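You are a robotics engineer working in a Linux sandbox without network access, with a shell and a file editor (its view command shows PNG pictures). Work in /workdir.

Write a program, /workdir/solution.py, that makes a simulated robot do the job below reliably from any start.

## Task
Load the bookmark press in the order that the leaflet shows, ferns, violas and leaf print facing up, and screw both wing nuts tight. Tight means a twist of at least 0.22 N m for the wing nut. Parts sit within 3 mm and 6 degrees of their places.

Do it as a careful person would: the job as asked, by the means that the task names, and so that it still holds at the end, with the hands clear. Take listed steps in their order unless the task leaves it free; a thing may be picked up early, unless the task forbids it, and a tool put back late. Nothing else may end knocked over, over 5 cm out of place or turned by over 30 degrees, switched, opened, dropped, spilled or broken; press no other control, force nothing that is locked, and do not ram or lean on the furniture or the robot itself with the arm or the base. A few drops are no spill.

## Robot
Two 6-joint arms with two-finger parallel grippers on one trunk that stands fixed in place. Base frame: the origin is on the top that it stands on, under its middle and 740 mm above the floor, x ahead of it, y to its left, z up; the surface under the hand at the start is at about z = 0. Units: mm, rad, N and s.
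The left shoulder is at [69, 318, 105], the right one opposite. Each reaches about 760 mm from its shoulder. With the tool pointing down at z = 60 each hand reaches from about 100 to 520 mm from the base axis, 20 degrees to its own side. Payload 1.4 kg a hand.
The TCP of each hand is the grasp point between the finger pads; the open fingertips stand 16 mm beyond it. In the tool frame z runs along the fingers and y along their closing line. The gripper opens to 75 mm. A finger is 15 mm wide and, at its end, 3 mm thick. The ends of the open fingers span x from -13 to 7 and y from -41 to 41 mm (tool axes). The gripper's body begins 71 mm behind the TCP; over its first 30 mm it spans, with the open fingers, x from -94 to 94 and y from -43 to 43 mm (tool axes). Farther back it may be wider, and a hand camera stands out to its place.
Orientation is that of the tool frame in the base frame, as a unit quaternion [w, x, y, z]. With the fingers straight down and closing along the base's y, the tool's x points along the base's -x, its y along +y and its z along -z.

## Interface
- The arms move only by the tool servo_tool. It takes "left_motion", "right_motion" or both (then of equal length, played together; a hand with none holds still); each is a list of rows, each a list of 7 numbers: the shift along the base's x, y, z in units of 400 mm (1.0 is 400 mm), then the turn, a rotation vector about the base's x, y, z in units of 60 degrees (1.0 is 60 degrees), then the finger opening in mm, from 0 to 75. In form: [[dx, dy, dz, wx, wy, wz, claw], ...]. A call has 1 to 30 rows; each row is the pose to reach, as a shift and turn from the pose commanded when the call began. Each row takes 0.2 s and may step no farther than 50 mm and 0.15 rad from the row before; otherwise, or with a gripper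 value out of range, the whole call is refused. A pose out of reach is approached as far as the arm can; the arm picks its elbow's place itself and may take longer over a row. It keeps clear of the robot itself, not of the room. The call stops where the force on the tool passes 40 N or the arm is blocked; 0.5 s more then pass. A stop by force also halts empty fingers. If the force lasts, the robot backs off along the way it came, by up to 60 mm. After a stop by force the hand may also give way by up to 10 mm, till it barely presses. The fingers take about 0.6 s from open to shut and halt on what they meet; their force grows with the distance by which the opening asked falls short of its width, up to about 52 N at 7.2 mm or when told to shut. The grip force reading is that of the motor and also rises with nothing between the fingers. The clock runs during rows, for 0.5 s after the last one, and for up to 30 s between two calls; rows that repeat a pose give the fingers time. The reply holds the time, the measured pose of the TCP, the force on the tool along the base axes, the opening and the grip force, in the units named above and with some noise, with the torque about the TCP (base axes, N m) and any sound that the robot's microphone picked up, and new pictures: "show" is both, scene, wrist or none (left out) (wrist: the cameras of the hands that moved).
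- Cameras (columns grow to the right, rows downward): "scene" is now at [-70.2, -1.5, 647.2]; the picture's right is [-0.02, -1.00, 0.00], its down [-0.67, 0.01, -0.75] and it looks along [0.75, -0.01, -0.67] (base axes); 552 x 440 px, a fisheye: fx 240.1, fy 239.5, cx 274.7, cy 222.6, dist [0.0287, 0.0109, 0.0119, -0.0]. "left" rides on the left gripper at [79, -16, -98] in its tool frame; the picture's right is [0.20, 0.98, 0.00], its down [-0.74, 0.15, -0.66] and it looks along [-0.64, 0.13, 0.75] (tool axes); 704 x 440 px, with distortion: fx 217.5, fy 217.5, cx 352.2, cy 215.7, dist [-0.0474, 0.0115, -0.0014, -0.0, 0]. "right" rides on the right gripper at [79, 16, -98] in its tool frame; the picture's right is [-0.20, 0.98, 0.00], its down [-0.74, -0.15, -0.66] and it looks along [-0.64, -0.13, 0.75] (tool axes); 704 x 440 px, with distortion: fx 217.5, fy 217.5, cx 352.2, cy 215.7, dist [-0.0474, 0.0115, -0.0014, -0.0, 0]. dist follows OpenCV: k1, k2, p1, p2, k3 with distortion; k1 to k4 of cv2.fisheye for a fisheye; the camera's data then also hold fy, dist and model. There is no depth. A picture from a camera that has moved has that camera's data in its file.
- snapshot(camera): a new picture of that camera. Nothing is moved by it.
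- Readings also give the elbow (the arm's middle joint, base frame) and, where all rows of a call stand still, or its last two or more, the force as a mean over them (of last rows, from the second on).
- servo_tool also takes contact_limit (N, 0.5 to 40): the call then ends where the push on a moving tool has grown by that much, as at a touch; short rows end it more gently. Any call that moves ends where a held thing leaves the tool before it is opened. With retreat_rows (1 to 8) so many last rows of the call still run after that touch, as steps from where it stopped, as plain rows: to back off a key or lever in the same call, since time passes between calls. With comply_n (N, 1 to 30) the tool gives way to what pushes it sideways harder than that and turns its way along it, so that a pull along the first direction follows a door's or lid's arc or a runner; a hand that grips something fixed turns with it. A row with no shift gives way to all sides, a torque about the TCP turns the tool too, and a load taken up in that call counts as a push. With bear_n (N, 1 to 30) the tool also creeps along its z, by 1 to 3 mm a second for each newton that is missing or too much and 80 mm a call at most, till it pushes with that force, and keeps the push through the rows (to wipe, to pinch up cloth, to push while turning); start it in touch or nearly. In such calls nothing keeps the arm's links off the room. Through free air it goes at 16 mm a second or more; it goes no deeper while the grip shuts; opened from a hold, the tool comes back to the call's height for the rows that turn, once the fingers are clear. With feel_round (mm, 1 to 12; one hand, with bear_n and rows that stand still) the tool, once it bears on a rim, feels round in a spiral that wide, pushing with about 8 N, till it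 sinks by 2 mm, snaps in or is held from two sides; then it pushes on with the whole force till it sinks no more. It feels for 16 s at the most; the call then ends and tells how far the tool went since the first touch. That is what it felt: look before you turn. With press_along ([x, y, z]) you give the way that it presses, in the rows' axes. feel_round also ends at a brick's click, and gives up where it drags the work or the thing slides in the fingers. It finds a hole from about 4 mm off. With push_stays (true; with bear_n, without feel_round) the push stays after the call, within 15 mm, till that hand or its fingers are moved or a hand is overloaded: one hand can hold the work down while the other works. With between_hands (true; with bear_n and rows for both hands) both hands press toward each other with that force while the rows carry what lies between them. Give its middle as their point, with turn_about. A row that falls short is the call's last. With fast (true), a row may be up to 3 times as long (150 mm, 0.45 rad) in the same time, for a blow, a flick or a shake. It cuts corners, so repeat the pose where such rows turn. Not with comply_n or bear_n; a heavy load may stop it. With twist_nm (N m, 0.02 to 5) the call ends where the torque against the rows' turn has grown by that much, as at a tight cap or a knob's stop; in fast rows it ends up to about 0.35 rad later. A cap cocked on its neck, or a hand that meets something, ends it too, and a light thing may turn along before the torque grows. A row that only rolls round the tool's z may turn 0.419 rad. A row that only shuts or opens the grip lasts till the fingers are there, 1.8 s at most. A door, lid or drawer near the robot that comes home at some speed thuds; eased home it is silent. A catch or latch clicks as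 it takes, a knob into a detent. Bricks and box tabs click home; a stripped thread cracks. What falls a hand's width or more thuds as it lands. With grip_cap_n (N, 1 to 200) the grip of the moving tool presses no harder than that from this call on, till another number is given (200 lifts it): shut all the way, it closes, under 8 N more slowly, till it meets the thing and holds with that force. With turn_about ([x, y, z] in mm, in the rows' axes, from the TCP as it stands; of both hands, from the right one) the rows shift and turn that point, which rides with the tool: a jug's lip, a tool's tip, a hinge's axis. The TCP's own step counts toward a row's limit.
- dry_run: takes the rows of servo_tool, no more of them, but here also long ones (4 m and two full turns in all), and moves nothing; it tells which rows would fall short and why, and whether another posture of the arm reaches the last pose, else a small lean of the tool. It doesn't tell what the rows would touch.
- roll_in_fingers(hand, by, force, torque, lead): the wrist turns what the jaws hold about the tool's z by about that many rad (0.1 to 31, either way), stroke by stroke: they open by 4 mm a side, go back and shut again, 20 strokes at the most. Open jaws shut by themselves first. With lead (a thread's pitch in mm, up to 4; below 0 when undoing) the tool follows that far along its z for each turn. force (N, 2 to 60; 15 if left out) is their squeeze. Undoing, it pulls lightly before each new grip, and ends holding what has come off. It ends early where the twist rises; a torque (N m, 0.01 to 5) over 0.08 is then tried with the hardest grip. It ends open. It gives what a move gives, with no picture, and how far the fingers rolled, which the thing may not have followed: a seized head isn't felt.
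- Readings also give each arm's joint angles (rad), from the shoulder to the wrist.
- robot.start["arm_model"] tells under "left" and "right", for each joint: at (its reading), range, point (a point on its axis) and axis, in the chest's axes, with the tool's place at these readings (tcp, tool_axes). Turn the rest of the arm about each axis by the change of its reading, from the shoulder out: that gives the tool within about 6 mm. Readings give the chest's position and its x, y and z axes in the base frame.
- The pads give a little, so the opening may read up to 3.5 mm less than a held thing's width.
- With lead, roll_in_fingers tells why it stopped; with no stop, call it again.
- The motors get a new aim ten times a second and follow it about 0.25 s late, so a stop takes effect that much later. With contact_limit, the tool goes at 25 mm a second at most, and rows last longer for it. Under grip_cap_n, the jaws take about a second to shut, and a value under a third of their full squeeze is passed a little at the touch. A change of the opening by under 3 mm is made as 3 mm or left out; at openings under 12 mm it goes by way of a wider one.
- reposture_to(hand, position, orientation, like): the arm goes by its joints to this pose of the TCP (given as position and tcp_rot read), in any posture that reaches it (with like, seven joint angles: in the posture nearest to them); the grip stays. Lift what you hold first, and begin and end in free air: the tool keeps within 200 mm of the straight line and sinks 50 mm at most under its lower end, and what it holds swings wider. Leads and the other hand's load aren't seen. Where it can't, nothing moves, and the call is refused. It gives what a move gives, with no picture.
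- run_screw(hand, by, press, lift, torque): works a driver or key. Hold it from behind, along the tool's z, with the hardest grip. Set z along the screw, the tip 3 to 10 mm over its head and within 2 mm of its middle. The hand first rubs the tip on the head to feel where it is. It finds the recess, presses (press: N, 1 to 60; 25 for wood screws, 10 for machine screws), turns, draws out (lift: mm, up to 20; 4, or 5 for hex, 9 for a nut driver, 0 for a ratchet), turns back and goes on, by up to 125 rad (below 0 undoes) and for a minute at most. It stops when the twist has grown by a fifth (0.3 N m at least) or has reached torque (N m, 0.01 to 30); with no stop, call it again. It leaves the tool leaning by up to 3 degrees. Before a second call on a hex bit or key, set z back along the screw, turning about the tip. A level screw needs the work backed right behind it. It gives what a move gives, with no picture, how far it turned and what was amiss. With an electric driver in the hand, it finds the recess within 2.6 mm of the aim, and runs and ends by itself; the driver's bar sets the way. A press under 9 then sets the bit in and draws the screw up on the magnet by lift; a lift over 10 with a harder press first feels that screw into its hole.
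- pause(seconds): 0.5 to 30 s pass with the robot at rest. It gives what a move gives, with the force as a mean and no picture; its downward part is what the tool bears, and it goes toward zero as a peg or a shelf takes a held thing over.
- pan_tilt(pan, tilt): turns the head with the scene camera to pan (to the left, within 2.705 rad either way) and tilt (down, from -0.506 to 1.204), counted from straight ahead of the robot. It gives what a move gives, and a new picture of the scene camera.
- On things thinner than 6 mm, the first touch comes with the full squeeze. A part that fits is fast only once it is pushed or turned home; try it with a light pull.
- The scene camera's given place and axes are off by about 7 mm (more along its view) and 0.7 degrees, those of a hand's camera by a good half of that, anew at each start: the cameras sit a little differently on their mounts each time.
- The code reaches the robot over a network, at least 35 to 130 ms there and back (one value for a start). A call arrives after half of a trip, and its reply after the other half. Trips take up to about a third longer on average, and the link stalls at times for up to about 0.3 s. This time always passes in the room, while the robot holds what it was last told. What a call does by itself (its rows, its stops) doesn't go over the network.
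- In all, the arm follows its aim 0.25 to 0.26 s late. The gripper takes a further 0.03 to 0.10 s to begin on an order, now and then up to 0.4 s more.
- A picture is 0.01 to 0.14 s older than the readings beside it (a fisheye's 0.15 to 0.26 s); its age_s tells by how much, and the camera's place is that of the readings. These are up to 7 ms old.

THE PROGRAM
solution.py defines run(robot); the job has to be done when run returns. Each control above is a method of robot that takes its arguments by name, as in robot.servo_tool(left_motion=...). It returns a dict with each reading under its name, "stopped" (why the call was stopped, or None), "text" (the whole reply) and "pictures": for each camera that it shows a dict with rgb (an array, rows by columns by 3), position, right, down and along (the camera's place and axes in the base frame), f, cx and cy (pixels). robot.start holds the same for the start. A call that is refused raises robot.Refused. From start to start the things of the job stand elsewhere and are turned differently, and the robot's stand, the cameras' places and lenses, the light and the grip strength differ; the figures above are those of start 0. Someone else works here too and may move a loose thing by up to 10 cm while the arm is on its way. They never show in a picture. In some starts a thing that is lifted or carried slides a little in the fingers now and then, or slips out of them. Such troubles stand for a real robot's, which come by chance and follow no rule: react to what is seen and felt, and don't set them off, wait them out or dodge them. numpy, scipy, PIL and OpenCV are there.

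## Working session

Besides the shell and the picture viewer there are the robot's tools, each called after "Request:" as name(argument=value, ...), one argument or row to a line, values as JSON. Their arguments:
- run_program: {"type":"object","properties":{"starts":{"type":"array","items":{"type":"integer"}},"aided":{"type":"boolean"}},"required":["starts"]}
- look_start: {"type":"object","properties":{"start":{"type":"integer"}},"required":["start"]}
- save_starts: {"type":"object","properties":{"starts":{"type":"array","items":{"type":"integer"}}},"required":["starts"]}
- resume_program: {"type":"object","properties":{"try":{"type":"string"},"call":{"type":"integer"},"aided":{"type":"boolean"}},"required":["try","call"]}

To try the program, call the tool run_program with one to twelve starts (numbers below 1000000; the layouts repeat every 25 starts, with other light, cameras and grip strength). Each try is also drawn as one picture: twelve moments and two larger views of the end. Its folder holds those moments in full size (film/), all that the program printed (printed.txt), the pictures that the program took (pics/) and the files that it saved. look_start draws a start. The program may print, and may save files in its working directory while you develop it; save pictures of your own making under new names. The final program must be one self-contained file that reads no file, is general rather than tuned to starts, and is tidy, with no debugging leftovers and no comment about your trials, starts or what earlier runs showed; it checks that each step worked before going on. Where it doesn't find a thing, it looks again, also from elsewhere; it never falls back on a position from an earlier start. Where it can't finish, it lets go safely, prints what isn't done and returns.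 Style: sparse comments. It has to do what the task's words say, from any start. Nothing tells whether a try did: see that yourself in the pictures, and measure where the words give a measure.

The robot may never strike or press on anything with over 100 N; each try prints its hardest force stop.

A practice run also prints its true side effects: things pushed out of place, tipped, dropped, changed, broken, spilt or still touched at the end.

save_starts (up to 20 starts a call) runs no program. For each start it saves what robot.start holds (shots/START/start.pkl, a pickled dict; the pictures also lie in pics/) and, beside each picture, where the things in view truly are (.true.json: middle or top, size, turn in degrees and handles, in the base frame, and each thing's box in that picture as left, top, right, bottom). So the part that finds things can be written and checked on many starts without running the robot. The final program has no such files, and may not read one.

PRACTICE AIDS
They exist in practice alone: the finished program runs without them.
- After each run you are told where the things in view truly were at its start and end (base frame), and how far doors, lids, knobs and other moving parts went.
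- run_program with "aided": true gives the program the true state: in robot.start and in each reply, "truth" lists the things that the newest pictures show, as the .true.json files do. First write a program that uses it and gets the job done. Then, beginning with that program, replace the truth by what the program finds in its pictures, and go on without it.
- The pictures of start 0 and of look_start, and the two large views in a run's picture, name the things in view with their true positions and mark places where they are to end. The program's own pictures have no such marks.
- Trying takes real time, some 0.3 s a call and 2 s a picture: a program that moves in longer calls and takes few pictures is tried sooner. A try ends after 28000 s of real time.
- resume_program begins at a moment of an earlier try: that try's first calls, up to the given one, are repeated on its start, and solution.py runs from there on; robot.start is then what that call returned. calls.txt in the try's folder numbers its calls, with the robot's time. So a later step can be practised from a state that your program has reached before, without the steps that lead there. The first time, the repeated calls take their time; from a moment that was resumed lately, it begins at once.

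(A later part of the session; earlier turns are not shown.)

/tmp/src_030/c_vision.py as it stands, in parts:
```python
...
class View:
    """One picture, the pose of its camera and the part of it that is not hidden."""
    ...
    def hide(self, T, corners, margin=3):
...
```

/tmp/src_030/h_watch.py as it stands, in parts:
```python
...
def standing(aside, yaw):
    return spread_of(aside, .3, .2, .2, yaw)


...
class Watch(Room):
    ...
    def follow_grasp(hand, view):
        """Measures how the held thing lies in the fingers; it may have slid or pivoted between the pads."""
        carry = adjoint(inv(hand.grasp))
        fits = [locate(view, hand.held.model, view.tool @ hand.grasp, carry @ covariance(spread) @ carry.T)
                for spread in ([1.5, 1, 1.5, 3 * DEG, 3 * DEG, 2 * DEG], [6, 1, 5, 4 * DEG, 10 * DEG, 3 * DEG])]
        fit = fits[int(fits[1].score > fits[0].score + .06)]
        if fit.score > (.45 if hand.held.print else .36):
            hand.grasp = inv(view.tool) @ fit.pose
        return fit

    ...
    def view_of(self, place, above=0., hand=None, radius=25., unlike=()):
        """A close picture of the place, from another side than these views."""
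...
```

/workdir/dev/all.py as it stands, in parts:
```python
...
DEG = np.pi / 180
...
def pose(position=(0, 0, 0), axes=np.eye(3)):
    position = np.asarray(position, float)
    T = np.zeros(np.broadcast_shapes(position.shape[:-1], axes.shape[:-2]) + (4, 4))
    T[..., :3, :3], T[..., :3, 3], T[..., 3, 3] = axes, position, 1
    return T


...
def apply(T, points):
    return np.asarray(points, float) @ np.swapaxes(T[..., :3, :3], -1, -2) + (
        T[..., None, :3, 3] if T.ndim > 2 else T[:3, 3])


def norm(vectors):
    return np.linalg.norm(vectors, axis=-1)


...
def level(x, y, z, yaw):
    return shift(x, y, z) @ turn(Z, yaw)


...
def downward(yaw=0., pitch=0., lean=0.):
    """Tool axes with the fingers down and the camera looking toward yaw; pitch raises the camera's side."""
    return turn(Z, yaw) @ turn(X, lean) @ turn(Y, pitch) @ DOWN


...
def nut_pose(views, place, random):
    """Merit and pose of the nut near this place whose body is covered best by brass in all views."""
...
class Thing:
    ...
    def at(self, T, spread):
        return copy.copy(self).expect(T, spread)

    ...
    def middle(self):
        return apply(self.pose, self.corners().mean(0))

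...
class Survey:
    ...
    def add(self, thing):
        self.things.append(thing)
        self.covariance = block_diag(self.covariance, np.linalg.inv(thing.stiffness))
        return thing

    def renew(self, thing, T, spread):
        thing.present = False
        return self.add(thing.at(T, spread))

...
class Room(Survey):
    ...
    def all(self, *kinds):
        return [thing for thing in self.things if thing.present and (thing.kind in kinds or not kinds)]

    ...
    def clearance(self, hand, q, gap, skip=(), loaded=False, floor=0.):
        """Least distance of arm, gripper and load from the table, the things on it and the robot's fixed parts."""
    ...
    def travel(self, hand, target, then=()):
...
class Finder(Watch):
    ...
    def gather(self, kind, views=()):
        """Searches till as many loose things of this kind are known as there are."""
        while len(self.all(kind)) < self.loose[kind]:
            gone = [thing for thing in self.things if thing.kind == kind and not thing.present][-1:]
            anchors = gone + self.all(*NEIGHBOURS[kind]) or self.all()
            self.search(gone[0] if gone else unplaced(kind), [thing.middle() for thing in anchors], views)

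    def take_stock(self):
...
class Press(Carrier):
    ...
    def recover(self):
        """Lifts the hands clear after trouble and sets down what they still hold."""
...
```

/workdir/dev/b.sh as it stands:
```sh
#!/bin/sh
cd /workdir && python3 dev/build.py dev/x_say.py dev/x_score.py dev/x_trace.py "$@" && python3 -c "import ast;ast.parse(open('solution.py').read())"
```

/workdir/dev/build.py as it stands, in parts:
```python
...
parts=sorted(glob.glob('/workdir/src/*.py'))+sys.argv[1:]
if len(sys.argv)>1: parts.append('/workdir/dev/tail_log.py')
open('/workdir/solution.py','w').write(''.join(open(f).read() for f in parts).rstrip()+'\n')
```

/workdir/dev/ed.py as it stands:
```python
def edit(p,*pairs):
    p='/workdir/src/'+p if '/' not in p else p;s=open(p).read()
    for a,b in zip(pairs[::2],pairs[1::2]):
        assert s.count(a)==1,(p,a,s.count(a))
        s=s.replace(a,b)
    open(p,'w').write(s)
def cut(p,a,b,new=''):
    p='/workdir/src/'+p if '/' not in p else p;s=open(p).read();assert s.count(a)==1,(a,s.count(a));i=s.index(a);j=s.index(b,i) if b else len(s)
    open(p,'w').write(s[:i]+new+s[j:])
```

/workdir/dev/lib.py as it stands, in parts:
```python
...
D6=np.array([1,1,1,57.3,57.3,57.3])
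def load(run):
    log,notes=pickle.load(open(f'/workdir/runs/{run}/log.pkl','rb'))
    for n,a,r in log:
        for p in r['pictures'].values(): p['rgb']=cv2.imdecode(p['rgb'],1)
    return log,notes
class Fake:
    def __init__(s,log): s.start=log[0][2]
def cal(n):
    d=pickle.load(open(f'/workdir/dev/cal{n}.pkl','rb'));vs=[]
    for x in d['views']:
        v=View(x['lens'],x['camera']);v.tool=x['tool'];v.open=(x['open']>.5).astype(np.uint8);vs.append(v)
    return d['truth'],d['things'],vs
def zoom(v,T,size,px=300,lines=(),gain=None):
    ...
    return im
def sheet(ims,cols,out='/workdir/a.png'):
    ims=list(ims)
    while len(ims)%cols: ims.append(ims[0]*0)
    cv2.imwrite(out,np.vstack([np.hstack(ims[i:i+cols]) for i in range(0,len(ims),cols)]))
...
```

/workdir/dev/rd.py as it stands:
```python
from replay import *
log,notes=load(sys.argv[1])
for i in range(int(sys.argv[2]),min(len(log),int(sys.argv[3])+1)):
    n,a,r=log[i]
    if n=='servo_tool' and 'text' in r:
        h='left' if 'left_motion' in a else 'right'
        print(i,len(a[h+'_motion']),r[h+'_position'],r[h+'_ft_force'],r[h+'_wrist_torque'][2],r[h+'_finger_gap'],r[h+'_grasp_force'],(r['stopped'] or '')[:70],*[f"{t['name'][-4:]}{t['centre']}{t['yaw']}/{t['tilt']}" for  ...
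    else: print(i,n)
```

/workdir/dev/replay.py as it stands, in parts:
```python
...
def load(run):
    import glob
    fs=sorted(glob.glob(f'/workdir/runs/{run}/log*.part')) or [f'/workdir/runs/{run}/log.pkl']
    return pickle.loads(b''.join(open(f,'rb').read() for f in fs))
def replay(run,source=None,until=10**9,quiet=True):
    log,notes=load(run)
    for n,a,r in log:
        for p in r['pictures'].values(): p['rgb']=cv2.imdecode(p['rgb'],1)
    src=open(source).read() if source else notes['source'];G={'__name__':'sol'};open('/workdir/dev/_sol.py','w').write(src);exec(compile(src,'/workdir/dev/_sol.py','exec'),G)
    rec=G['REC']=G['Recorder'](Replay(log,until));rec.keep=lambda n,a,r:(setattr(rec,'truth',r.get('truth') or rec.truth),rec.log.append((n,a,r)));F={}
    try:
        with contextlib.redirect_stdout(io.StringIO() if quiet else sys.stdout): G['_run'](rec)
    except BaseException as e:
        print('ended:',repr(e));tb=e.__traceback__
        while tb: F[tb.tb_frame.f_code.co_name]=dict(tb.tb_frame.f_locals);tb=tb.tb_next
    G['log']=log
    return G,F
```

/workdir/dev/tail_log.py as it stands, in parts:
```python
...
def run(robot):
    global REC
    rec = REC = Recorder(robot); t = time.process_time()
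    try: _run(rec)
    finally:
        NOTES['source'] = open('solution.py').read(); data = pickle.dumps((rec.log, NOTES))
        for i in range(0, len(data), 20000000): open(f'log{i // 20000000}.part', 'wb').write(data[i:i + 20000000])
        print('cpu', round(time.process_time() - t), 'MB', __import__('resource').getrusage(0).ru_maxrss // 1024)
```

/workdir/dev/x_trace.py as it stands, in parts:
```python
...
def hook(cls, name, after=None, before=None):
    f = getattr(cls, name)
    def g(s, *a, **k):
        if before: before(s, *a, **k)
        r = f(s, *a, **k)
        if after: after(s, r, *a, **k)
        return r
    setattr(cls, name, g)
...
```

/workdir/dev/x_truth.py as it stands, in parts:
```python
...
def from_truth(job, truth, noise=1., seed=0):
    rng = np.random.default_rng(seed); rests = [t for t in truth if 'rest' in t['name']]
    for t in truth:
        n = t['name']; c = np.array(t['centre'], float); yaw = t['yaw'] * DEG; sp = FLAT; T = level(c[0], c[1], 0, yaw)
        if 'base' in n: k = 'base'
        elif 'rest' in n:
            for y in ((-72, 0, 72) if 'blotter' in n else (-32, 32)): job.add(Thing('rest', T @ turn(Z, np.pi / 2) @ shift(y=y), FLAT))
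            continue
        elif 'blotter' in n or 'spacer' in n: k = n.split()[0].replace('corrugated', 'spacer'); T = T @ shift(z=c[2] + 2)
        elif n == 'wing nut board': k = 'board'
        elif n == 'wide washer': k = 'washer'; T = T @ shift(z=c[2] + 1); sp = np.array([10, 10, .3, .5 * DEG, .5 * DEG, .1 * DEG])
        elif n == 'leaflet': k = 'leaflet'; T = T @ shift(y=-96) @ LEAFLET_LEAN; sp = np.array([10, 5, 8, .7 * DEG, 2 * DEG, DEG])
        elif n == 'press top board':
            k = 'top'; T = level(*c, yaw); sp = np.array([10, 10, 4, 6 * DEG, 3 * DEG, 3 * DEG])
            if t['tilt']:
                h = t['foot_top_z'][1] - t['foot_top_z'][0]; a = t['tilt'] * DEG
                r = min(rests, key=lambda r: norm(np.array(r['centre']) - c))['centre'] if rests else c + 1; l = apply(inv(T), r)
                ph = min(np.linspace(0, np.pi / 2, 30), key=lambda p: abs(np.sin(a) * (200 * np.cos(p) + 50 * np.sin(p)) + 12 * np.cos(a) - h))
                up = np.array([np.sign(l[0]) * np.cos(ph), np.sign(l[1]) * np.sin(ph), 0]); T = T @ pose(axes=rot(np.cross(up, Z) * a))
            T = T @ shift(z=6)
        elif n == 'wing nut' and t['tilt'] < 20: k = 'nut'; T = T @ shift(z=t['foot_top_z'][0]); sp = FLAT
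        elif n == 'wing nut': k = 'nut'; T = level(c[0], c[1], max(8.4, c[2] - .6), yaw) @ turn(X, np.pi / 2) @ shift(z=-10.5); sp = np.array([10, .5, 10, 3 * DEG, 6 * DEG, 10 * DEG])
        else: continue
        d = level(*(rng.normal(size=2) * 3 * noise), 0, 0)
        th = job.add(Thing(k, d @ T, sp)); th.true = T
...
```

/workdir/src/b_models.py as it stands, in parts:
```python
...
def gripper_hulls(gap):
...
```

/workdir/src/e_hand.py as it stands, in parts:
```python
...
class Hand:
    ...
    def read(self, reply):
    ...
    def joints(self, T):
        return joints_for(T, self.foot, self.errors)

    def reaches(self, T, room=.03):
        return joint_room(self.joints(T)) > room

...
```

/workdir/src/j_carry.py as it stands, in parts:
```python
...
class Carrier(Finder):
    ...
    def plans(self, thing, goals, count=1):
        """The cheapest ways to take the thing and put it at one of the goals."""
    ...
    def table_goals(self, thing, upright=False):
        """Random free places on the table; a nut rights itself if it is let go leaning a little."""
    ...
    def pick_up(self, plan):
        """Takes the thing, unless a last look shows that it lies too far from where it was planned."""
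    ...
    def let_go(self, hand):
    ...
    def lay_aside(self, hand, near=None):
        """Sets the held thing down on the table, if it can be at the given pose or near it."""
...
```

```bash
cd /workdir/dev; cat > c2.py <<'E'
from replay import *
log,notes=load(sys.argv[1]);ims=[]
for i in map(int,sys.argv[2:]):
    n,a,r=log[i];c,p=list(r['pictures'].items())[0];im=cv2.imdecode(p['rgb'],1)[...,::-1]
    x=352+(0);im=im[170:290,x-70:x+70];im=(im*(235/np.percentile(im,99.7))).clip(0,255).astype(np.uint8)
    im=cv2.resize(im,None,fx=3,fy=3,interpolation=cv2.INTER_CUBIC);cv2.putText(im,str(i),(5,20),0,.7,(0,255,0),2);ims.append(im)
    print(i,[(t['centre'],t['foot_top_z'],t['tilt']) for t in r['truth'] if t['name']=='wing nut'],log[i-1][2].get(c+'_position'))
while len(ims)%4: ims.append(ims[0]*0)
cv2.imwrite('/workdir/a.png',np.vstack([np.hstack(ims[i:i+4]) for i in range(0,len(ims),4)]))
E
python3 c2.py 033_start7 53 61 64 171 179 183 240 242; python3 rd.py 033_start7 57 74
```

```text
53 [([478.0, 168.0, 9.0], [0.0, 17.0], 90), ([231.0, 228.0, 9.0], [0.0, 17.0], 90)] [484.5, 168.2, 74.2]
61 [([479.0, 168.0, 52.0], [43.0, 61.0], 91), ([231.0, 228.0, 9.0], [0.0, 17.0], 90)] [484.9, 167.1, 70.1]
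64 [([370.0, 318.0, 59.0], [46.0, 72.0], 30), ([231.0, 228.0, 9.0], [0.0, 17.0], 90)] [357.3, 332.2, 61.5]
171 [([367.0, 289.0, 7.0], [-6.0, 20.0], 123), ([345.0, 425.0, 10.0], [0.0, 21.0], 0)] [369.5, 282.3, 67.6]
179 [([369.0, 287.0, 47.0], [35.0, 60.0], 123), ([345.0, 425.0, 10.0], [0.0, 21.0], 0)] [368.6, 282.7, 65.1]
183 [([362.0, 319.0, 62.0], [50.0, 74.0], 87), ([345.0, 425.0, 10.0], [0.0, 21.0], 0)] [368.8, 317.0, 78.1]
240 [([409.0, 285.0, 10.0], [0.0, 21.0], 0), ([324.0, 396.0, 7.0], [-6.0, 20.0], 123)] [320.5, 393.2, 74.5]
242 [([409.0, 285.0, 10.0], [0.0, 21.0], 0), ([324.0, 396.0, 7.0], [-6.0, 20.0], 123)] [325.3, 396.4, 64.7]
57 1 [483.6, 166.6, 27.8] [-1.8, 1.4, -1.2] 0.02 28.1 0.1 
58 1 [484.1, 166.6, 27.3] [0.9, -0.2, 0.2] 0.0 28.1 0.1 
59 2 [483.9, 166.6, 26.4] [-0.4, 1.0, 2.0] 0.0 9.8 25.0 
60 6 [484.9, 167.1, 70.1] [-1.0, 0.2, -0.2] 0.02 9.8 25.0 
61 snapshot
62 11 [419.6, 255.4, 105.0] [0.1, 0.1, 0.5] -0.03 9.8 25.1 
63 12 [357.3, 332.2, 61.5] [-0.4, -0.4, -0.6] 0.0 9.6 24.1 
64 snapshot
65 6 [355.8, 333.1, 29.5] [0.0, 0.3, 0.9] 0.03 9.6 24.2 
66 1 [356.6, 332.3, 23.0] [-0.3, -0.3, -0.4] -0.04 9.6 24.8 
67 1 [355.8, 332.8, 20.5] [-1.3, -1.6, -0.4] 0.0 9.6 24.5 
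68 1 [356.8, 333.0, 18.8] [-0.6, 0.0, -0.7] 0.0 9.6 24.5 
69 2 [356.8, 332.9, 18.4] [0.0, -0.2, 0.0] 0.0 14.5 0.0 
70 2 [356.5, 331.5, 19.4] [-0.2, 0.7, 0.4] 0.01 19.6 0.0 
71 2 [356.7, 331.7, 21.7] [-0.1, 0.0, -1.0] -0.01 24.6 0.2 
72 2 [356.5, 331.6, 24.4] [-0.1, 0.0, -1.1] 0.01 29.5 0.0 
73 4 [347.3, 343.3, 33.7] [0.3, -0.5, 0.4] -0.03 29.5 0.0 
74 4 [346.7, 344.9, 64.4] [-0.9, -0.6, -0.3] 0.03 41.5 0.1 
```

View /workdir/a.png

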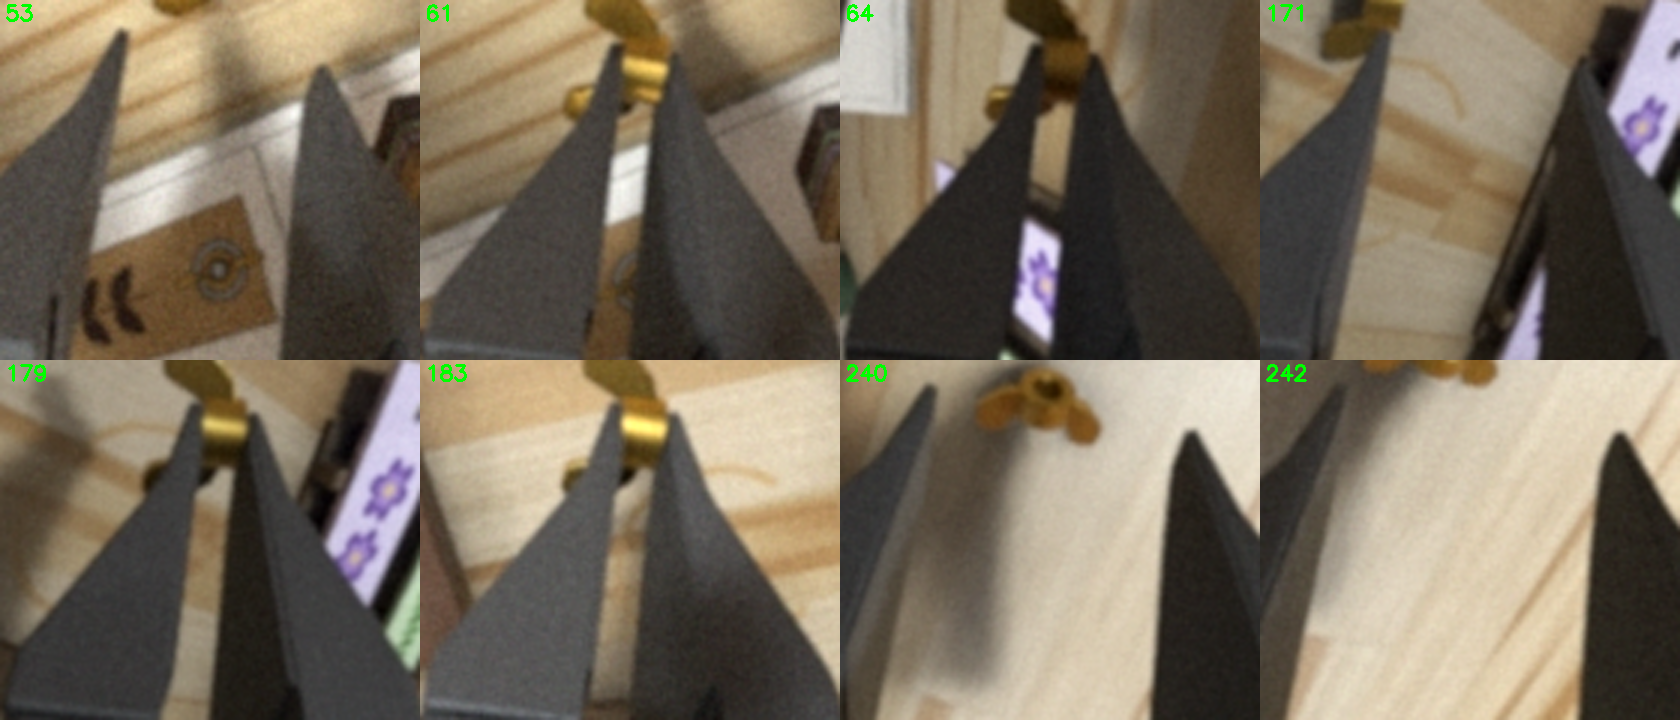

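```bash
cd /workdir; python3 - <<'E'
exec(open('dev/ed.py').read())
edit('h_watch.py',"if fit.score > (.45 if hand.held.print else .36):","if fit.score > (.45 if hand.held.print else .36) and hand.gap > 15:",
'it may have slid or pivoted between the pads."""','it may have slid or pivoted. Narrow fingers hide too much."""')
edit('dev/tail_log.py',"        NOTES['source'] =","        if 'J' in globals(): NOTES['views'] = [(v.call, v.camera, v.tool, v.gap, v.hand.name) for v in J.views]; NOTES['things'] = [(t.kind, t.pose, t.present, t.top) for t in J.things]; NOTES['hands'] = [(h.errors, h.mount) for h in J.hands]\n        NOTES['source'] =")
open('dev/x_trace.py','a').write("hook(Hand, 'look', lambda s, r: setattr(r, 'call', len(REC.log) - 1))\n")
E
cat > dev/x_nuts2.py <<'E'


def run(robot):
    J = Press(robot); J.take_stock(); NOTES['sets'] = []
    for k in range(12):
        try:
            J.gather('nut'); nut = J.all('nut')[0]; vs = []
            for _ in range(3): vs.append(J.view_of(nut.middle(), unlike=vs))
            NOTES['sets'].append(([v.call for v in vs], nut.middle()))
            nut.present = False; ps = J.plans(nut, J.table_goals(nut, True), 1); nut.present = True
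            if not ps: J.renew(nut, nut.pose, nut.spread); continue
            p = ps[0]
            if J.pick_up(p):
                h = p.hand
                for _ in range(300):
                    T = level(*p.goal[:2, 3], 45, J.random.uniform(-3, 3)) @ downward(0, *J.random.uniform(-.8, .8, 2))
                    if h.reaches(T, .1) and J.clearance(h, h.joints(T), 60, loaded=True) > 8 and (T @ h.grasp)[2, 2] < .6: break
                else: J.lay_aside(h); continue
                J.travel(h, T); J.add(nut.at(T @ h.grasp, standing(9, 9))).present = False; J.let_go(h); robot.pause(seconds=2)
        except Trouble:
            with suppress(Trouble): J.recover()
E
dev/b.sh dev/x_nuts2.py; sed -n 1,200p src/c_vision.py | sed -n '/^class View/,/^def locate/p' | head -120; sed -n '/^def metal/,/^def evidence/p' src/d_search.py
```

```text
class View:
    """One picture, the pose of its camera and the part of it that is not hidden."""

    def __init__(self, picture, camera=None):
        self.lens = picture
        u, _, v = np.linalg.svd(np.c_[picture['right'], picture['down'], picture['along']])
        self.camera = pose(picture['position'], u @ v) if camera is None else camera
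        self.open = np.pad(np.ones(np.subtract(picture['rgb'].shape[:2], 6), np.uint8), 3)
        self.reach = 1150 if picture['model'] == 'fisheye' else 560

    @lru_cache(12)
    def rgb(self, sigma=.6):
        rgb = self.lens['rgb'].astype(np.float32)
        return blur(rgb, sigma) if sigma else rgb

    @lru_cache(20)
    def field(self, sigma):
        return blur(self.field(0), sigma) if sigma else edge_field(self.rgb(0))

    def shows(self, where):
        return sample(self.open, where) > 0

    def pixels(self, local):
        lens, k = self.lens, self.lens['dist']
        if lens['model'] == 'fisheye':
            across = norm(local[..., :2]) + 1e-9
            a = np.minimum(np.arctan2(across, local[..., 2]), 1.6)
            scale = a * (1 + k[0] * a ** 2 + k[1] * a ** 4 + k[2] * a ** 6 + k[3] * a ** 8) / across
            x, y = local[..., 0] * scale, local[..., 1] * scale
        else:
            u, v = (local[..., i] / np.maximum(local[..., 2], 1) for i in (0, 1))
            r2 = np.minimum(u * u + v * v, 6)
            scale = 1 + k[0] * r2 + k[1] * r2 ** 2 + k[4] * r2 ** 3
            x = u * scale + 2 * k[2] * u * v + k[3] * (r2 + 2 * u * u)
            y = v * scale + k[2] * (r2 + 2 * v * v) + 2 * k[3] * u * v
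        return np.clip(np.stack([lens['cx'] + lens['f'] * x, lens['cy'] + lens['fy'] * y], -1), -5000, 5000)

    def project(self, T, points):
        return self.pixels(apply(inv(self.camera) @ T, points))

    def covers(self, points, share=1., hidden=False):
        """Which points are near enough to be made out and, unless hidden ones count, in plain sight."""
        local = apply(inv(self.camera), points)
        near = (local[..., 2] > 20) & (norm(local) < share * self.reach)
        return near if hidden else near & self.shows(self.pixels(local))

    def hide(self, T, corners, margin=3):
        local = apply(inv(self.camera) @ T, corners)
        local = (local[:, None] + np.linspace(0, 1, 7)[:, None, None, None] * (local - local[:, None])).reshape(-1, 3)
        local = local[local[:, 2] > 5]
        if len(local) > 2:
            hull = cv2.convexHull(self.pixels(local).round().astype(np.int32))
            cv2.fillConvexPoly(self.open, hull, 0)
            cv2.polylines(self.open, [hull], True, 0, 2 * margin + 1)

    def hide_balls(self, centres, radii):
        local = apply(inv(self.camera), centres)
        ways = unit(box_corners((-1, -1, -1), (1, 1, 1)))
        ways = np.vstack([ways, np.eye(3), -np.eye(3)])
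        for centre, radius in zip(local, radii):
            if centre[2] > radius:
                cv2.fillConvexPoly(self.open, cv2.convexHull(self.pixels(centre + radius * ways).astype(np.int32)), 0)

    def eye(self, T):
        return apply(inv(T), self.camera[:3, 3])

    def outline(self, model, T):
        """The model's visible edge samples, with pixels, outward normals and their motion with the pose."""
        rows = model(self.eye(T))
        where = self.project(T, rows[:, :3])
        shown = self.shows(where)
        share = rows[shown, 10].sum() / rows[:, 10].sum()
        rows, where = rows[shown], where[shown]
        slope = np.stack([self.project(T, rows[:, :3] + .01 * axis) - where for axis in (X, Y, Z)], -1) / .01
        along = unit((slope @ rows[:, 3:6, None])[..., 0])
        normals = along[:, ::-1] * [1, -1]
        normals *= np.where((normals * (slope @ rows[:, 6:9, None])[..., 0]).sum(1) < 0, -1, 1)[:, None]
        motion = np.concatenate([slope, np.cross(rows[:, None, :3], slope)], -1)
        return rows, where, normals, motion, share

    def nearest_edges(self, where, normals, darker, reach):
        steps = np.arange(-reach - 1, reach + 1.01, .5)
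        line = where[:, None] + steps[:, None] * normals[:, None]
        aside = (normals[:, ::-1] * [1, -1])[:, None]
        profile = sum(sample(self.rgb(), line + k * aside) for k in (-.8, 0, .8)) / 3
        change = profile[:, 2:] - profile[:, :-2]
        grey = change.mean(2, keepdims=True)
        size = norm(grey + 1.5 * (change - grey))
        size *= np.where(grey[..., 0] < 0, 1 - darker[:, None], 1)
        contrast = (size / (profile[:, 1:-1].mean(2) + 30))[:, 1:-1]
        peak = (size[:, 1:-1] >= size[:, 2:]) & (size[:, 1:-1] > size[:, :-2])
        merit = peak * contrast / (contrast + .12) * np.exp(-.5 * (steps[2:-2] / (.6 * reach)) ** 2)
        i, k = np.arange(len(where)), merit.argmax(1)
        a, b, c = size[i, k], size[i, k + 1], size[i, k + 2]
        offsets = steps[k + 2] + np.clip(.25 * (a - c) / np.minimum(a - 2 * b + c, -1e-6), -.25, .25)
        return offsets, peak[i, k] * contrast[i, k] ** 2 / (contrast[i, k] ** 2 + .05 ** 2)


class Fit:
    def __init__(self, pose, information, score, share):
        self.pose, self.information, self.score, self.share = pose, information, score, share


def covariance(spread):
    spread = np.asarray(spread, float)
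    return np.diag(spread ** 2) if spread.ndim == 1 else spread


def refine(view, model, T, expected, spread, reaches=(3, 2, 2, 1.5, 1.5)):
    stiffness = np.linalg.inv(covariance(spread))
    for reach in reaches:
        rows, where, normals, motion, share = view.outline(model, T)
        if len(rows) < 8:
            return Fit(T, np.zeros((6, 6)), 0., 0.)
        offsets, strength = view.nearest_edges(where, normals, rows[:, 9], reach)
        slope = (normals[:, None] @ motion)[:, 0]
        astray, step = log6(inv(expected) @ T), np.zeros(6)
        for _ in range(4):
            weights = rows[:, 10] * strength / (1 + ((offsets - slope @ step) / (reach / 3)) ** 2) / .8 ** 2
            information = slope.T @ (weights[:, None] * slope)
def metal(view, kind):
    """Per pixel, how much the colour is that of brass (nuts) or steel (washers) rather than of wood."""
    tone = tones(view.rgb()) - table_tone(view).astype(np.float32)
    if kind == 'nut':
        return np.clip((-tone[..., 2] - .2) / .3, 0, 1) * (tone[..., 1] > -.12)
    return (tone[..., 2] - tone[..., 1]) / .4


def evidence(views, kind, poses, points):
```

Request:
run_program(
  starts=[17,10,22],
  aided=true,
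)

```text
start 17: the program ran to its end; ended at 687 s after 353 calls; force stops 0; side effects: none; picture: runs/034_start17/film.png
truly, at the start (base frame, mm): bookmark press base middle [261.0, 287.0, 29.0], turned 121.0 degrees; fern blotter middle [563.0, 450.0, 18.0], turned -18.0 degrees; corrugated spacer middle [232.0, 130.0, 18.0], turned -20.0 degrees; viola blotter middle [539.0, 374.0, 18.0], turned -18.0 degrees; corrugated spacer middle [587.0, 526.0, 18.0], turned -18.0 degrees; press top board middle [224.0, 29.0, 22.0], turned 165.0 degrees; wide washer middle [460.0, 205.0, 19.0], turned -135.0 degrees; wide washer middle [429.0, 174.0, 19.0], turned -135.0 degrees; wing nut middle [465.0, 295.0, 9.0], turned -137.0 degrees; wing nut middle [524.0, 239.0, 17.0], turned 46.0 degrees; yard pilea middle [235.0, -440.0, 98.0], turned 153.0 degrees; leaflet middle [584.0, 84.0, 133.0], turned -134.0 degrees; press board rest middle [219.0, 93.0, 8.0], turned -110.0 degrees; blotter rest middle [563.0, 450.0, 8.0], turned -108.0 degrees; wing nut board middle [445.0, 190.0, 10.0], turned -135.0 degrees
truly, at the end (base frame, mm): bookmark press base middle [261.0, 287.0, 29.0], turned 121.0 degrees; fern blotter middle [563.0, 450.0, 18.0], turned -18.0 degrees; corrugated spacer middle [232.0, 130.0, 18.0], turned -20.0 degrees; viola blotter middle [539.0, 374.0, 18.0], turned -18.0 degrees; corrugated spacer middle [587.0, 526.0, 18.0], turned -18.0 degrees; press top board middle [224.0, 29.0, 22.0], turned 165.0 degrees; wide washer middle [460.0, 205.0, 19.0], turned -135.0 degrees; wide washer middle [429.0, 174.0, 19.0], turned -135.0 degrees; wing nut middle [350.0, 520.0, 8.0], turned -2.0 degrees; wing nut middle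 [403.0, 241.0, 7.0], turned 89.0 degrees; blotter rest middle [563.0, 450.0, 8.0], turned -108.0 degrees; yard pilea middle [235.0, -440.0, 98.0], turned 153.0 degrees; wing nut board middle [445.0, 190.0, 10.0], turned -135.0 degrees; press board rest middle [219.0, 93.0, 8.0], turned -110.0 degrees; leaflet middle [584.0, 84.0, 133.0], turned -134.0 degrees
#54 search nut
#92 search nut
#126 search nut
#183 search nut
#216 search nut
#243 search nut
#273 search nut
#311 search nut
cpu 127 MB 592

start 10: the program crashed; ended at 370 s after 150 calls; force stops 0; side effects: none; picture: runs/034_start10/film.png
truly, at the start (base frame, mm): bookmark press base middle [295.0, -263.0, 29.0], turned -90.0 degrees; fern blotter middle [352.0, -21.0, 18.0], turned -3.0 degrees; corrugated spacer middle [194.0, -470.0, 18.0], turned 23.0 degrees; viola blotter middle [348.0, -101.0, 18.0], turned -3.0 degrees; corrugated spacer middle [356.0, 59.0, 18.0], turned -3.0 degrees; press top board middle [318.0, -542.0, 16.0], turned 38.0 degrees; wide washer middle [397.0, -321.0, 19.0], turned -91.0 degrees; wide washer middle [397.0, -365.0, 19.0], turned -91.0 degrees; wing nut middle [414.0, -245.0, 15.0], turned -114.0 degrees; wing nut board middle [397.0, -343.0, 10.0], turned -91.0 degrees; leaflet middle [635.0, -288.0, 133.0], turned -88.0 degrees; yard pothos middle [687.0, 305.0, 87.0], turned -95.0 degrees; blotter rest middle [352.0, -21.0, 8.0], turned -93.0 degrees; press board rest middle [210.0, -507.0, 8.0], turned -67.0 degrees
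truly, at the end (base frame, mm): bookmark press base middle [295.0, -263.0, 29.0], turned -90.0 degrees; fern blotter middle [352.0, -21.0, 18.0], turned -3.0 degrees; corrugated spacer middle [194.0, -470.0, 18.0], turned 23.0 degrees; viola blotter middle [348.0, -101.0, 18.0], turned -3.0 degrees; corrugated spacer middle [356.0, 59.0, 18.0], turned -3.0 degrees; press top board middle [318.0, -542.0, 16.0], turned 38.0 degrees; wide washer middle [397.0, -321.0, 19.0], turned -91.0 degrees; wide washer middle [397.0, -365.0, 19.0], turned -91.0 degrees; wing nut middle [197.0, -369.0, 9.0], turned -95.0 degrees; wing nut middle [414.0, -245.0, 15.0], turned -114.0 degrees; press board rest middle [210.0, -507.0, 8.0], turned -67.0 degrees; wing nut board middle [397.0, -343.0, 10.0], turned -91.0 degrees; yard pothos middle [687.0, 305.0, 87.0], turned -95.0 degrees; blotter rest middle [352.0, -21.0, 8.0], turned -93.0 degrees; leaflet middle [635.0, -288.0, 133.0], turned -88.0 degrees
#63 search spacer
#111 search top
#150 TROUBLE a top cannot be found search/gather/take_stock/run/run
cpu 143 MB 439
Traceback (most recent call last):
  File "solution.py", line 2342, in run
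    try: _run(rec)
         ~~~~^^^^^
  File "solution.py", line 2302, in run
    J = Press(robot); J.take_stock(); NOTES['sets'] = []
                      ~~~~~~~~~~~~^^
  File "solution.py", line 2246, in g
    r = f(s, *a, **k)
  File "solution.py", line 1554, in take_stock
    self.gather(kind)
    ~~~~~~~~~~~^^^^^^
  File "solution.py", line 1541, in gather
    self.search(gone[0] if gone else unplaced(kind), [thing.middle() for thing in anchors], views)
    ~~~~~~~~~~~^^^^^^^^^^^^^^^^^^^^^^^^^^^^^^^^^^^^^^^^^^^^^^^^^^^^^^^^^^^^^^^^^^^^^^^^^^^^^^^^^^^
  File "solution.py", line 2246, in g
    r = f(s, *a, **k)
  File "solution.py", line 1502, in search
    raise Trouble(f'a {lost.kind} cannot be found')
<run_path>.Trouble: a top cannot be found

start 22: the program ran to its end; ended at 676 s after 336 calls; force stops 0; side effects: none; picture: runs/034_start22/film.png
truly, at the start (base frame, mm): bookmark press base middle [170.0, -30.0, 29.0], turned 176.0 degrees; fern blotter middle [304.0, 294.0, 18.0], turned -20.0 degrees; corrugated spacer middle [304.0, -173.0, 18.0], turned 6.0 degrees; viola blotter middle [277.0, 218.0, 18.0], turned -20.0 degrees; corrugated spacer middle [332.0, 369.0, 18.0], turned -20.0 degrees; press top board middle [375.0, -294.0, 20.0], turned -58.0 degrees; wing nut middle [399.0, 88.0, 8.0], turned -1.0 degrees; wing nut middle [445.0, 7.0, 9.0], turned 131.0 degrees; blotter rest middle [304.0, 294.0, 8.0], turned -110.0 degrees; press board rest middle [309.0, -212.0, 8.0], turned -84.0 degrees; wing nut board middle [346.0, -7.0, 10.0], turned -95.0 degrees; leaflet middle [598.0, -34.0, 133.0], turned -91.0 degrees; yard pothos middle [687.0, 605.0, 87.0], turned -95.0 degrees; yard pilea middle [677.0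, -595.0, 98.0], turned -162.0 degrees
truly, at the end (base frame, mm): bookmark press base middle [170.0, -30.0, 29.0], turned 176.0 degrees; fern blotter middle [304.0, 294.0, 18.0], turned -20.0 degrees; corrugated spacer middle [304.0, -173.0, 18.0], turned 6.0 degrees; viola blotter middle [277.0, 218.0, 18.0], turned -20.0 degrees; corrugated spacer middle [332.0, 369.0, 18.0], turned -20.0 degrees; press top board middle [375.0, -294.0, 20.0], turned -58.0 degrees; wide washer middle [347.0, 15.0, 19.0], turned -94.0 degrees; wide washer middle [344.0, -29.0, 19.0], turned -94.0 degrees; wing nut middle [447.0, 207.0, 8.0], turned -120.0 degrees; wing nut middle [291.0, 165.0, 7.0], turned 175.0 degrees; blotter rest middle [304.0, 294.0, 8.0], turned -110.0 degrees; press board rest middle [309.0, -212.0, 8.0], turned -84.0 degrees; wing nut board middle [345.0, -7.0, 10.0], turned -94.0 degrees; leaflet middle [598.0, -34.0, 133.0], turned -91.0 degrees; yard pothos middle [687.0, 605.0, 87.0], turned -95.0 degrees
#54 search nut
#88 search nut
#115 search nut
#149 search nut
#192 search nut
#246 search nut
#285 search nut
#307 TROUBLE the left arm was stopped: stopped in row 5 (left hand): the held thing left the tool; the commanded pose is now the measured one run/_logged_run/glide/pick_up/run
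#308 search nut
cpu 134 MB 581
```

```bash
cd /workdir/dev; sed -n '/^def locate/,$p' ../src/c_vision.py; python3 - <<'E'
exec(open('ed.py').read())
cut('/workdir/dev/lib.py','def load(run):','class Fake','''def load(run):
    fs=sorted(glob.glob(f'/workdir/runs/{run}/log*.part')) or [f'/workdir/runs/{run}/log.pkl']
    return pickle.loads(b''.join(open(f,'rb').read() for f in fs))
def picture(log,i,c=None):
    p=log[i][2]['pictures'];p=p[c] if c else list(p.values())[0];return dict(p,rgb=cv2.imdecode(p['rgb'],1))
def wrist(log,notes,i):
    _,camera,tool,gap,name=[v for v in notes['views'] if v[0]==i][0]
    v=View(picture(log,i),camera);v.tool=tool;v.truth=log[i][2].get('truth');v.call=i;v.name=name
    for hull in gripper_hulls(gap): v.hide(tool,hull)
    return v
''')
E
cat > n1.py <<'E'
from lib import *
sets=[]
for run in ('034_start17','034_start22'):
    log,notes=load(run)
    for calls,m in notes['sets']:
        vs=[wrist(log,notes,i) for i in calls];t=min((t for t in vs[0].truth if t['name']=='wing nut'),key=lambda t:norm(t['centre']-m));sets.append((vs,m,t))
def show(T): return f"{np.arccos(T[2,2])/DEG:4.0f}/{np.arcsin(abs(T[2,0]))/DEG:3.0f}/{np.arctan2(T[1,2],T[0,2])/DEG:4.0f} z{apply(T,5*Z)[2]:4.1f}"
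if __name__=='__main__':
  rng=np.random.default_rng(0);ims=[]
  for vs,m,t in sets:
    out=[]
    for sub in (vs,vs[:2],vs[1:]):
        me,T=nut_pose(sub,m,rng);out.append(f'{me:.2f} '+show(T))
    print(vs[0].call,t['tilt'],t['yaw'],t['centre'][2],'|',' | '.join(out))
    ims+=[zoom(v,pose(m),60,130) for v in vs]
  sheet(ims,12)
E
python3 n1.py
```

```text
def locate(view, model, expected, spread):
    """The pose near the expected one at which the model's edges best meet those in the picture."""
    stiffness = np.linalg.inv(covariance(spread))

    def merit(fit):
        astray = log6(inv(expected) @ fit.pose)
        return fit.score * min(1., fit.share / .3) - .003 * astray @ stiffness @ astray

    fits = [refine(view, model, T, expected, spread, (4, 3, 2)) for T in rough_poses(view, model, expected, spread)]
    return refine(view, model, max(fits, key=merit).pose, expected, spread, (2, 1.5, 1.5))


33 90 46.0 17.0 | 0.86   86/  0/ -44 z15.6 | 0.84   86/  3/ -44 z15.2 | 0.83   99/ 32/ -63 z12.1
70 90 -137.0 9.0 | 0.74   86/  4/ 135 z 7.9 | 0.82   89/  4/ 134 z 8.3 | 0.66   91/  4/ 138 z 8.4
102 123 156.0 7.0 | 0.86  123/  2/  70 z10.6 | 0.84  117/  4/  71 z 8.4 | 0.82  125/  3/  72 z10.7
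136 0 -24.0 10.0 | 0.87    5/  3/ -82 z 4.7 | 0.83    3/  1/ -90 z 4.3 | 0.85   11/  4/ -90 z 5.3
163 90 62.0 8.0 | 0.83   86/ 25/ -32 z 8.7 | 0.82   95/ 24/ -29 z 8.5 | 0.80   88/ 23/ -30 z 7.9
193 0 -78.0 10.0 | 0.77    1/  0/   1 z 4.2 | 0.72    3/  1/  33 z 4.4 | 0.70    9/  6/ -33 z 5.1
224 90 -4.0 8.0 | 0.83   87/ 25/ -90 z 8.2 | 0.80   92/ 26/ -91 z 9.3 | 0.82   85/ 22/ -90 z 7.5
251 0 -69.0 10.0 | 0.84    6/  6/  98 z 5.2 | 0.81   20/ 17/ -97 z 6.5 | 0.79   12/ 12/ 107 z 7.1
283 123 89.0 7.0 | 0.87  124/  1/  -1 z 9.3 | 0.84  124/  0/  -1 z 9.5 | 0.83  125/  3/  -2 z 9.9
289 0 -56.0 10.0 | 0.79    3/  1/-154 z 4.8 | 0.73    7/  6/ 140 z 4.4 | 0.82    6/  0/-143 z 4.7
327 123 89.0 7.0 | 0.86  121/  1/  -2 z 9.2 | 0.85  122/  1/  -3 z 8.7 | 0.83  125/  0/  -3 z10.5
333 123 28.0 7.0 | 0.84  122/  1/ 118 z 8.4 | 0.81  123/  1/ 119 z 8.9 | 0.85  123/  1/ 118 z10.5
33 90 131.0 9.0 | 0.83   98/  2/  40 z 8.0 | 0.80   94/  0/  41 z 7.6 | 0.81   98/ 10/  40 z 7.9
68 90 -1.0 8.0 | 0.81   92/  6/ -90 z 7.3 | 0.77   92/  6/ -90 z 7.4 | 0.78   91/  8/ -91 z 7.5
96 90 114.0 8.0 | 0.86   98/ 20/  26 z 8.4 | 0.83   95/ 20/  27 z 8.6 | 0.83   95/ 19/  24 z 7.6
129 90 63.0 8.0 | 0.83  100/ 19/ -28 z 8.5 | 0.78   90/ 21/ -28 z 7.2 | 0.80  101/ 18/ -27 z 8.6
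164 90 -180.0 8.0 | 0.86   86/ 21/  87 z 7.1 | 0.84   77/ 30/  89 z 7.9 | 0.81   84/ 21/  85 z 7.3
170 0 -106.0 10.0 | 0.86    2/  0/  -3 z 4.0 | 0.83    2/  2/  46 z 4.1 | 0.84   10/  8/  35 z 5.3
200 90 -180.0 8.0 | 0.80   85/ 26/  88 z 7.8 | 0.82   91/ 21/  93 z 8.2 | 0.78   87/ 22/  83 z 9.9
206 123 -151.0 7.0 | 0.88  129/  0/ -59 z 9.6 | 0.85  121/  1/ -62 z 8.6 | 0.84  123/  2/ -61 z 9.0
256 90 -180.0 8.0 | 0.86   88/ 27/  92 z 8.4 | 0.83   89/ 22/  90 z 7.0 | 0.83   85/ 28/  94 z 8.3
262 90 -80.0 8.0 | 0.86   96/ 20/  12 z 7.7 | 0.83   95/ 22/  13 z 8.1 | 0.83   95/ 13/  11 z 7.5
294 90 -180.0 8.0 | 0.84   84/ 29/  88 z 8.4 | 0.82   93/ 24/  92 z 8.2 | 0.81   83/ 29/  92 z 8.2
316 90 77.0 8.0 | 0.83   87/ 23/ 162 z 7.0 | 0.79   88/ 21/ 167 z 6.6 | 0.78   89/ 22/ 167 z 7.1
```

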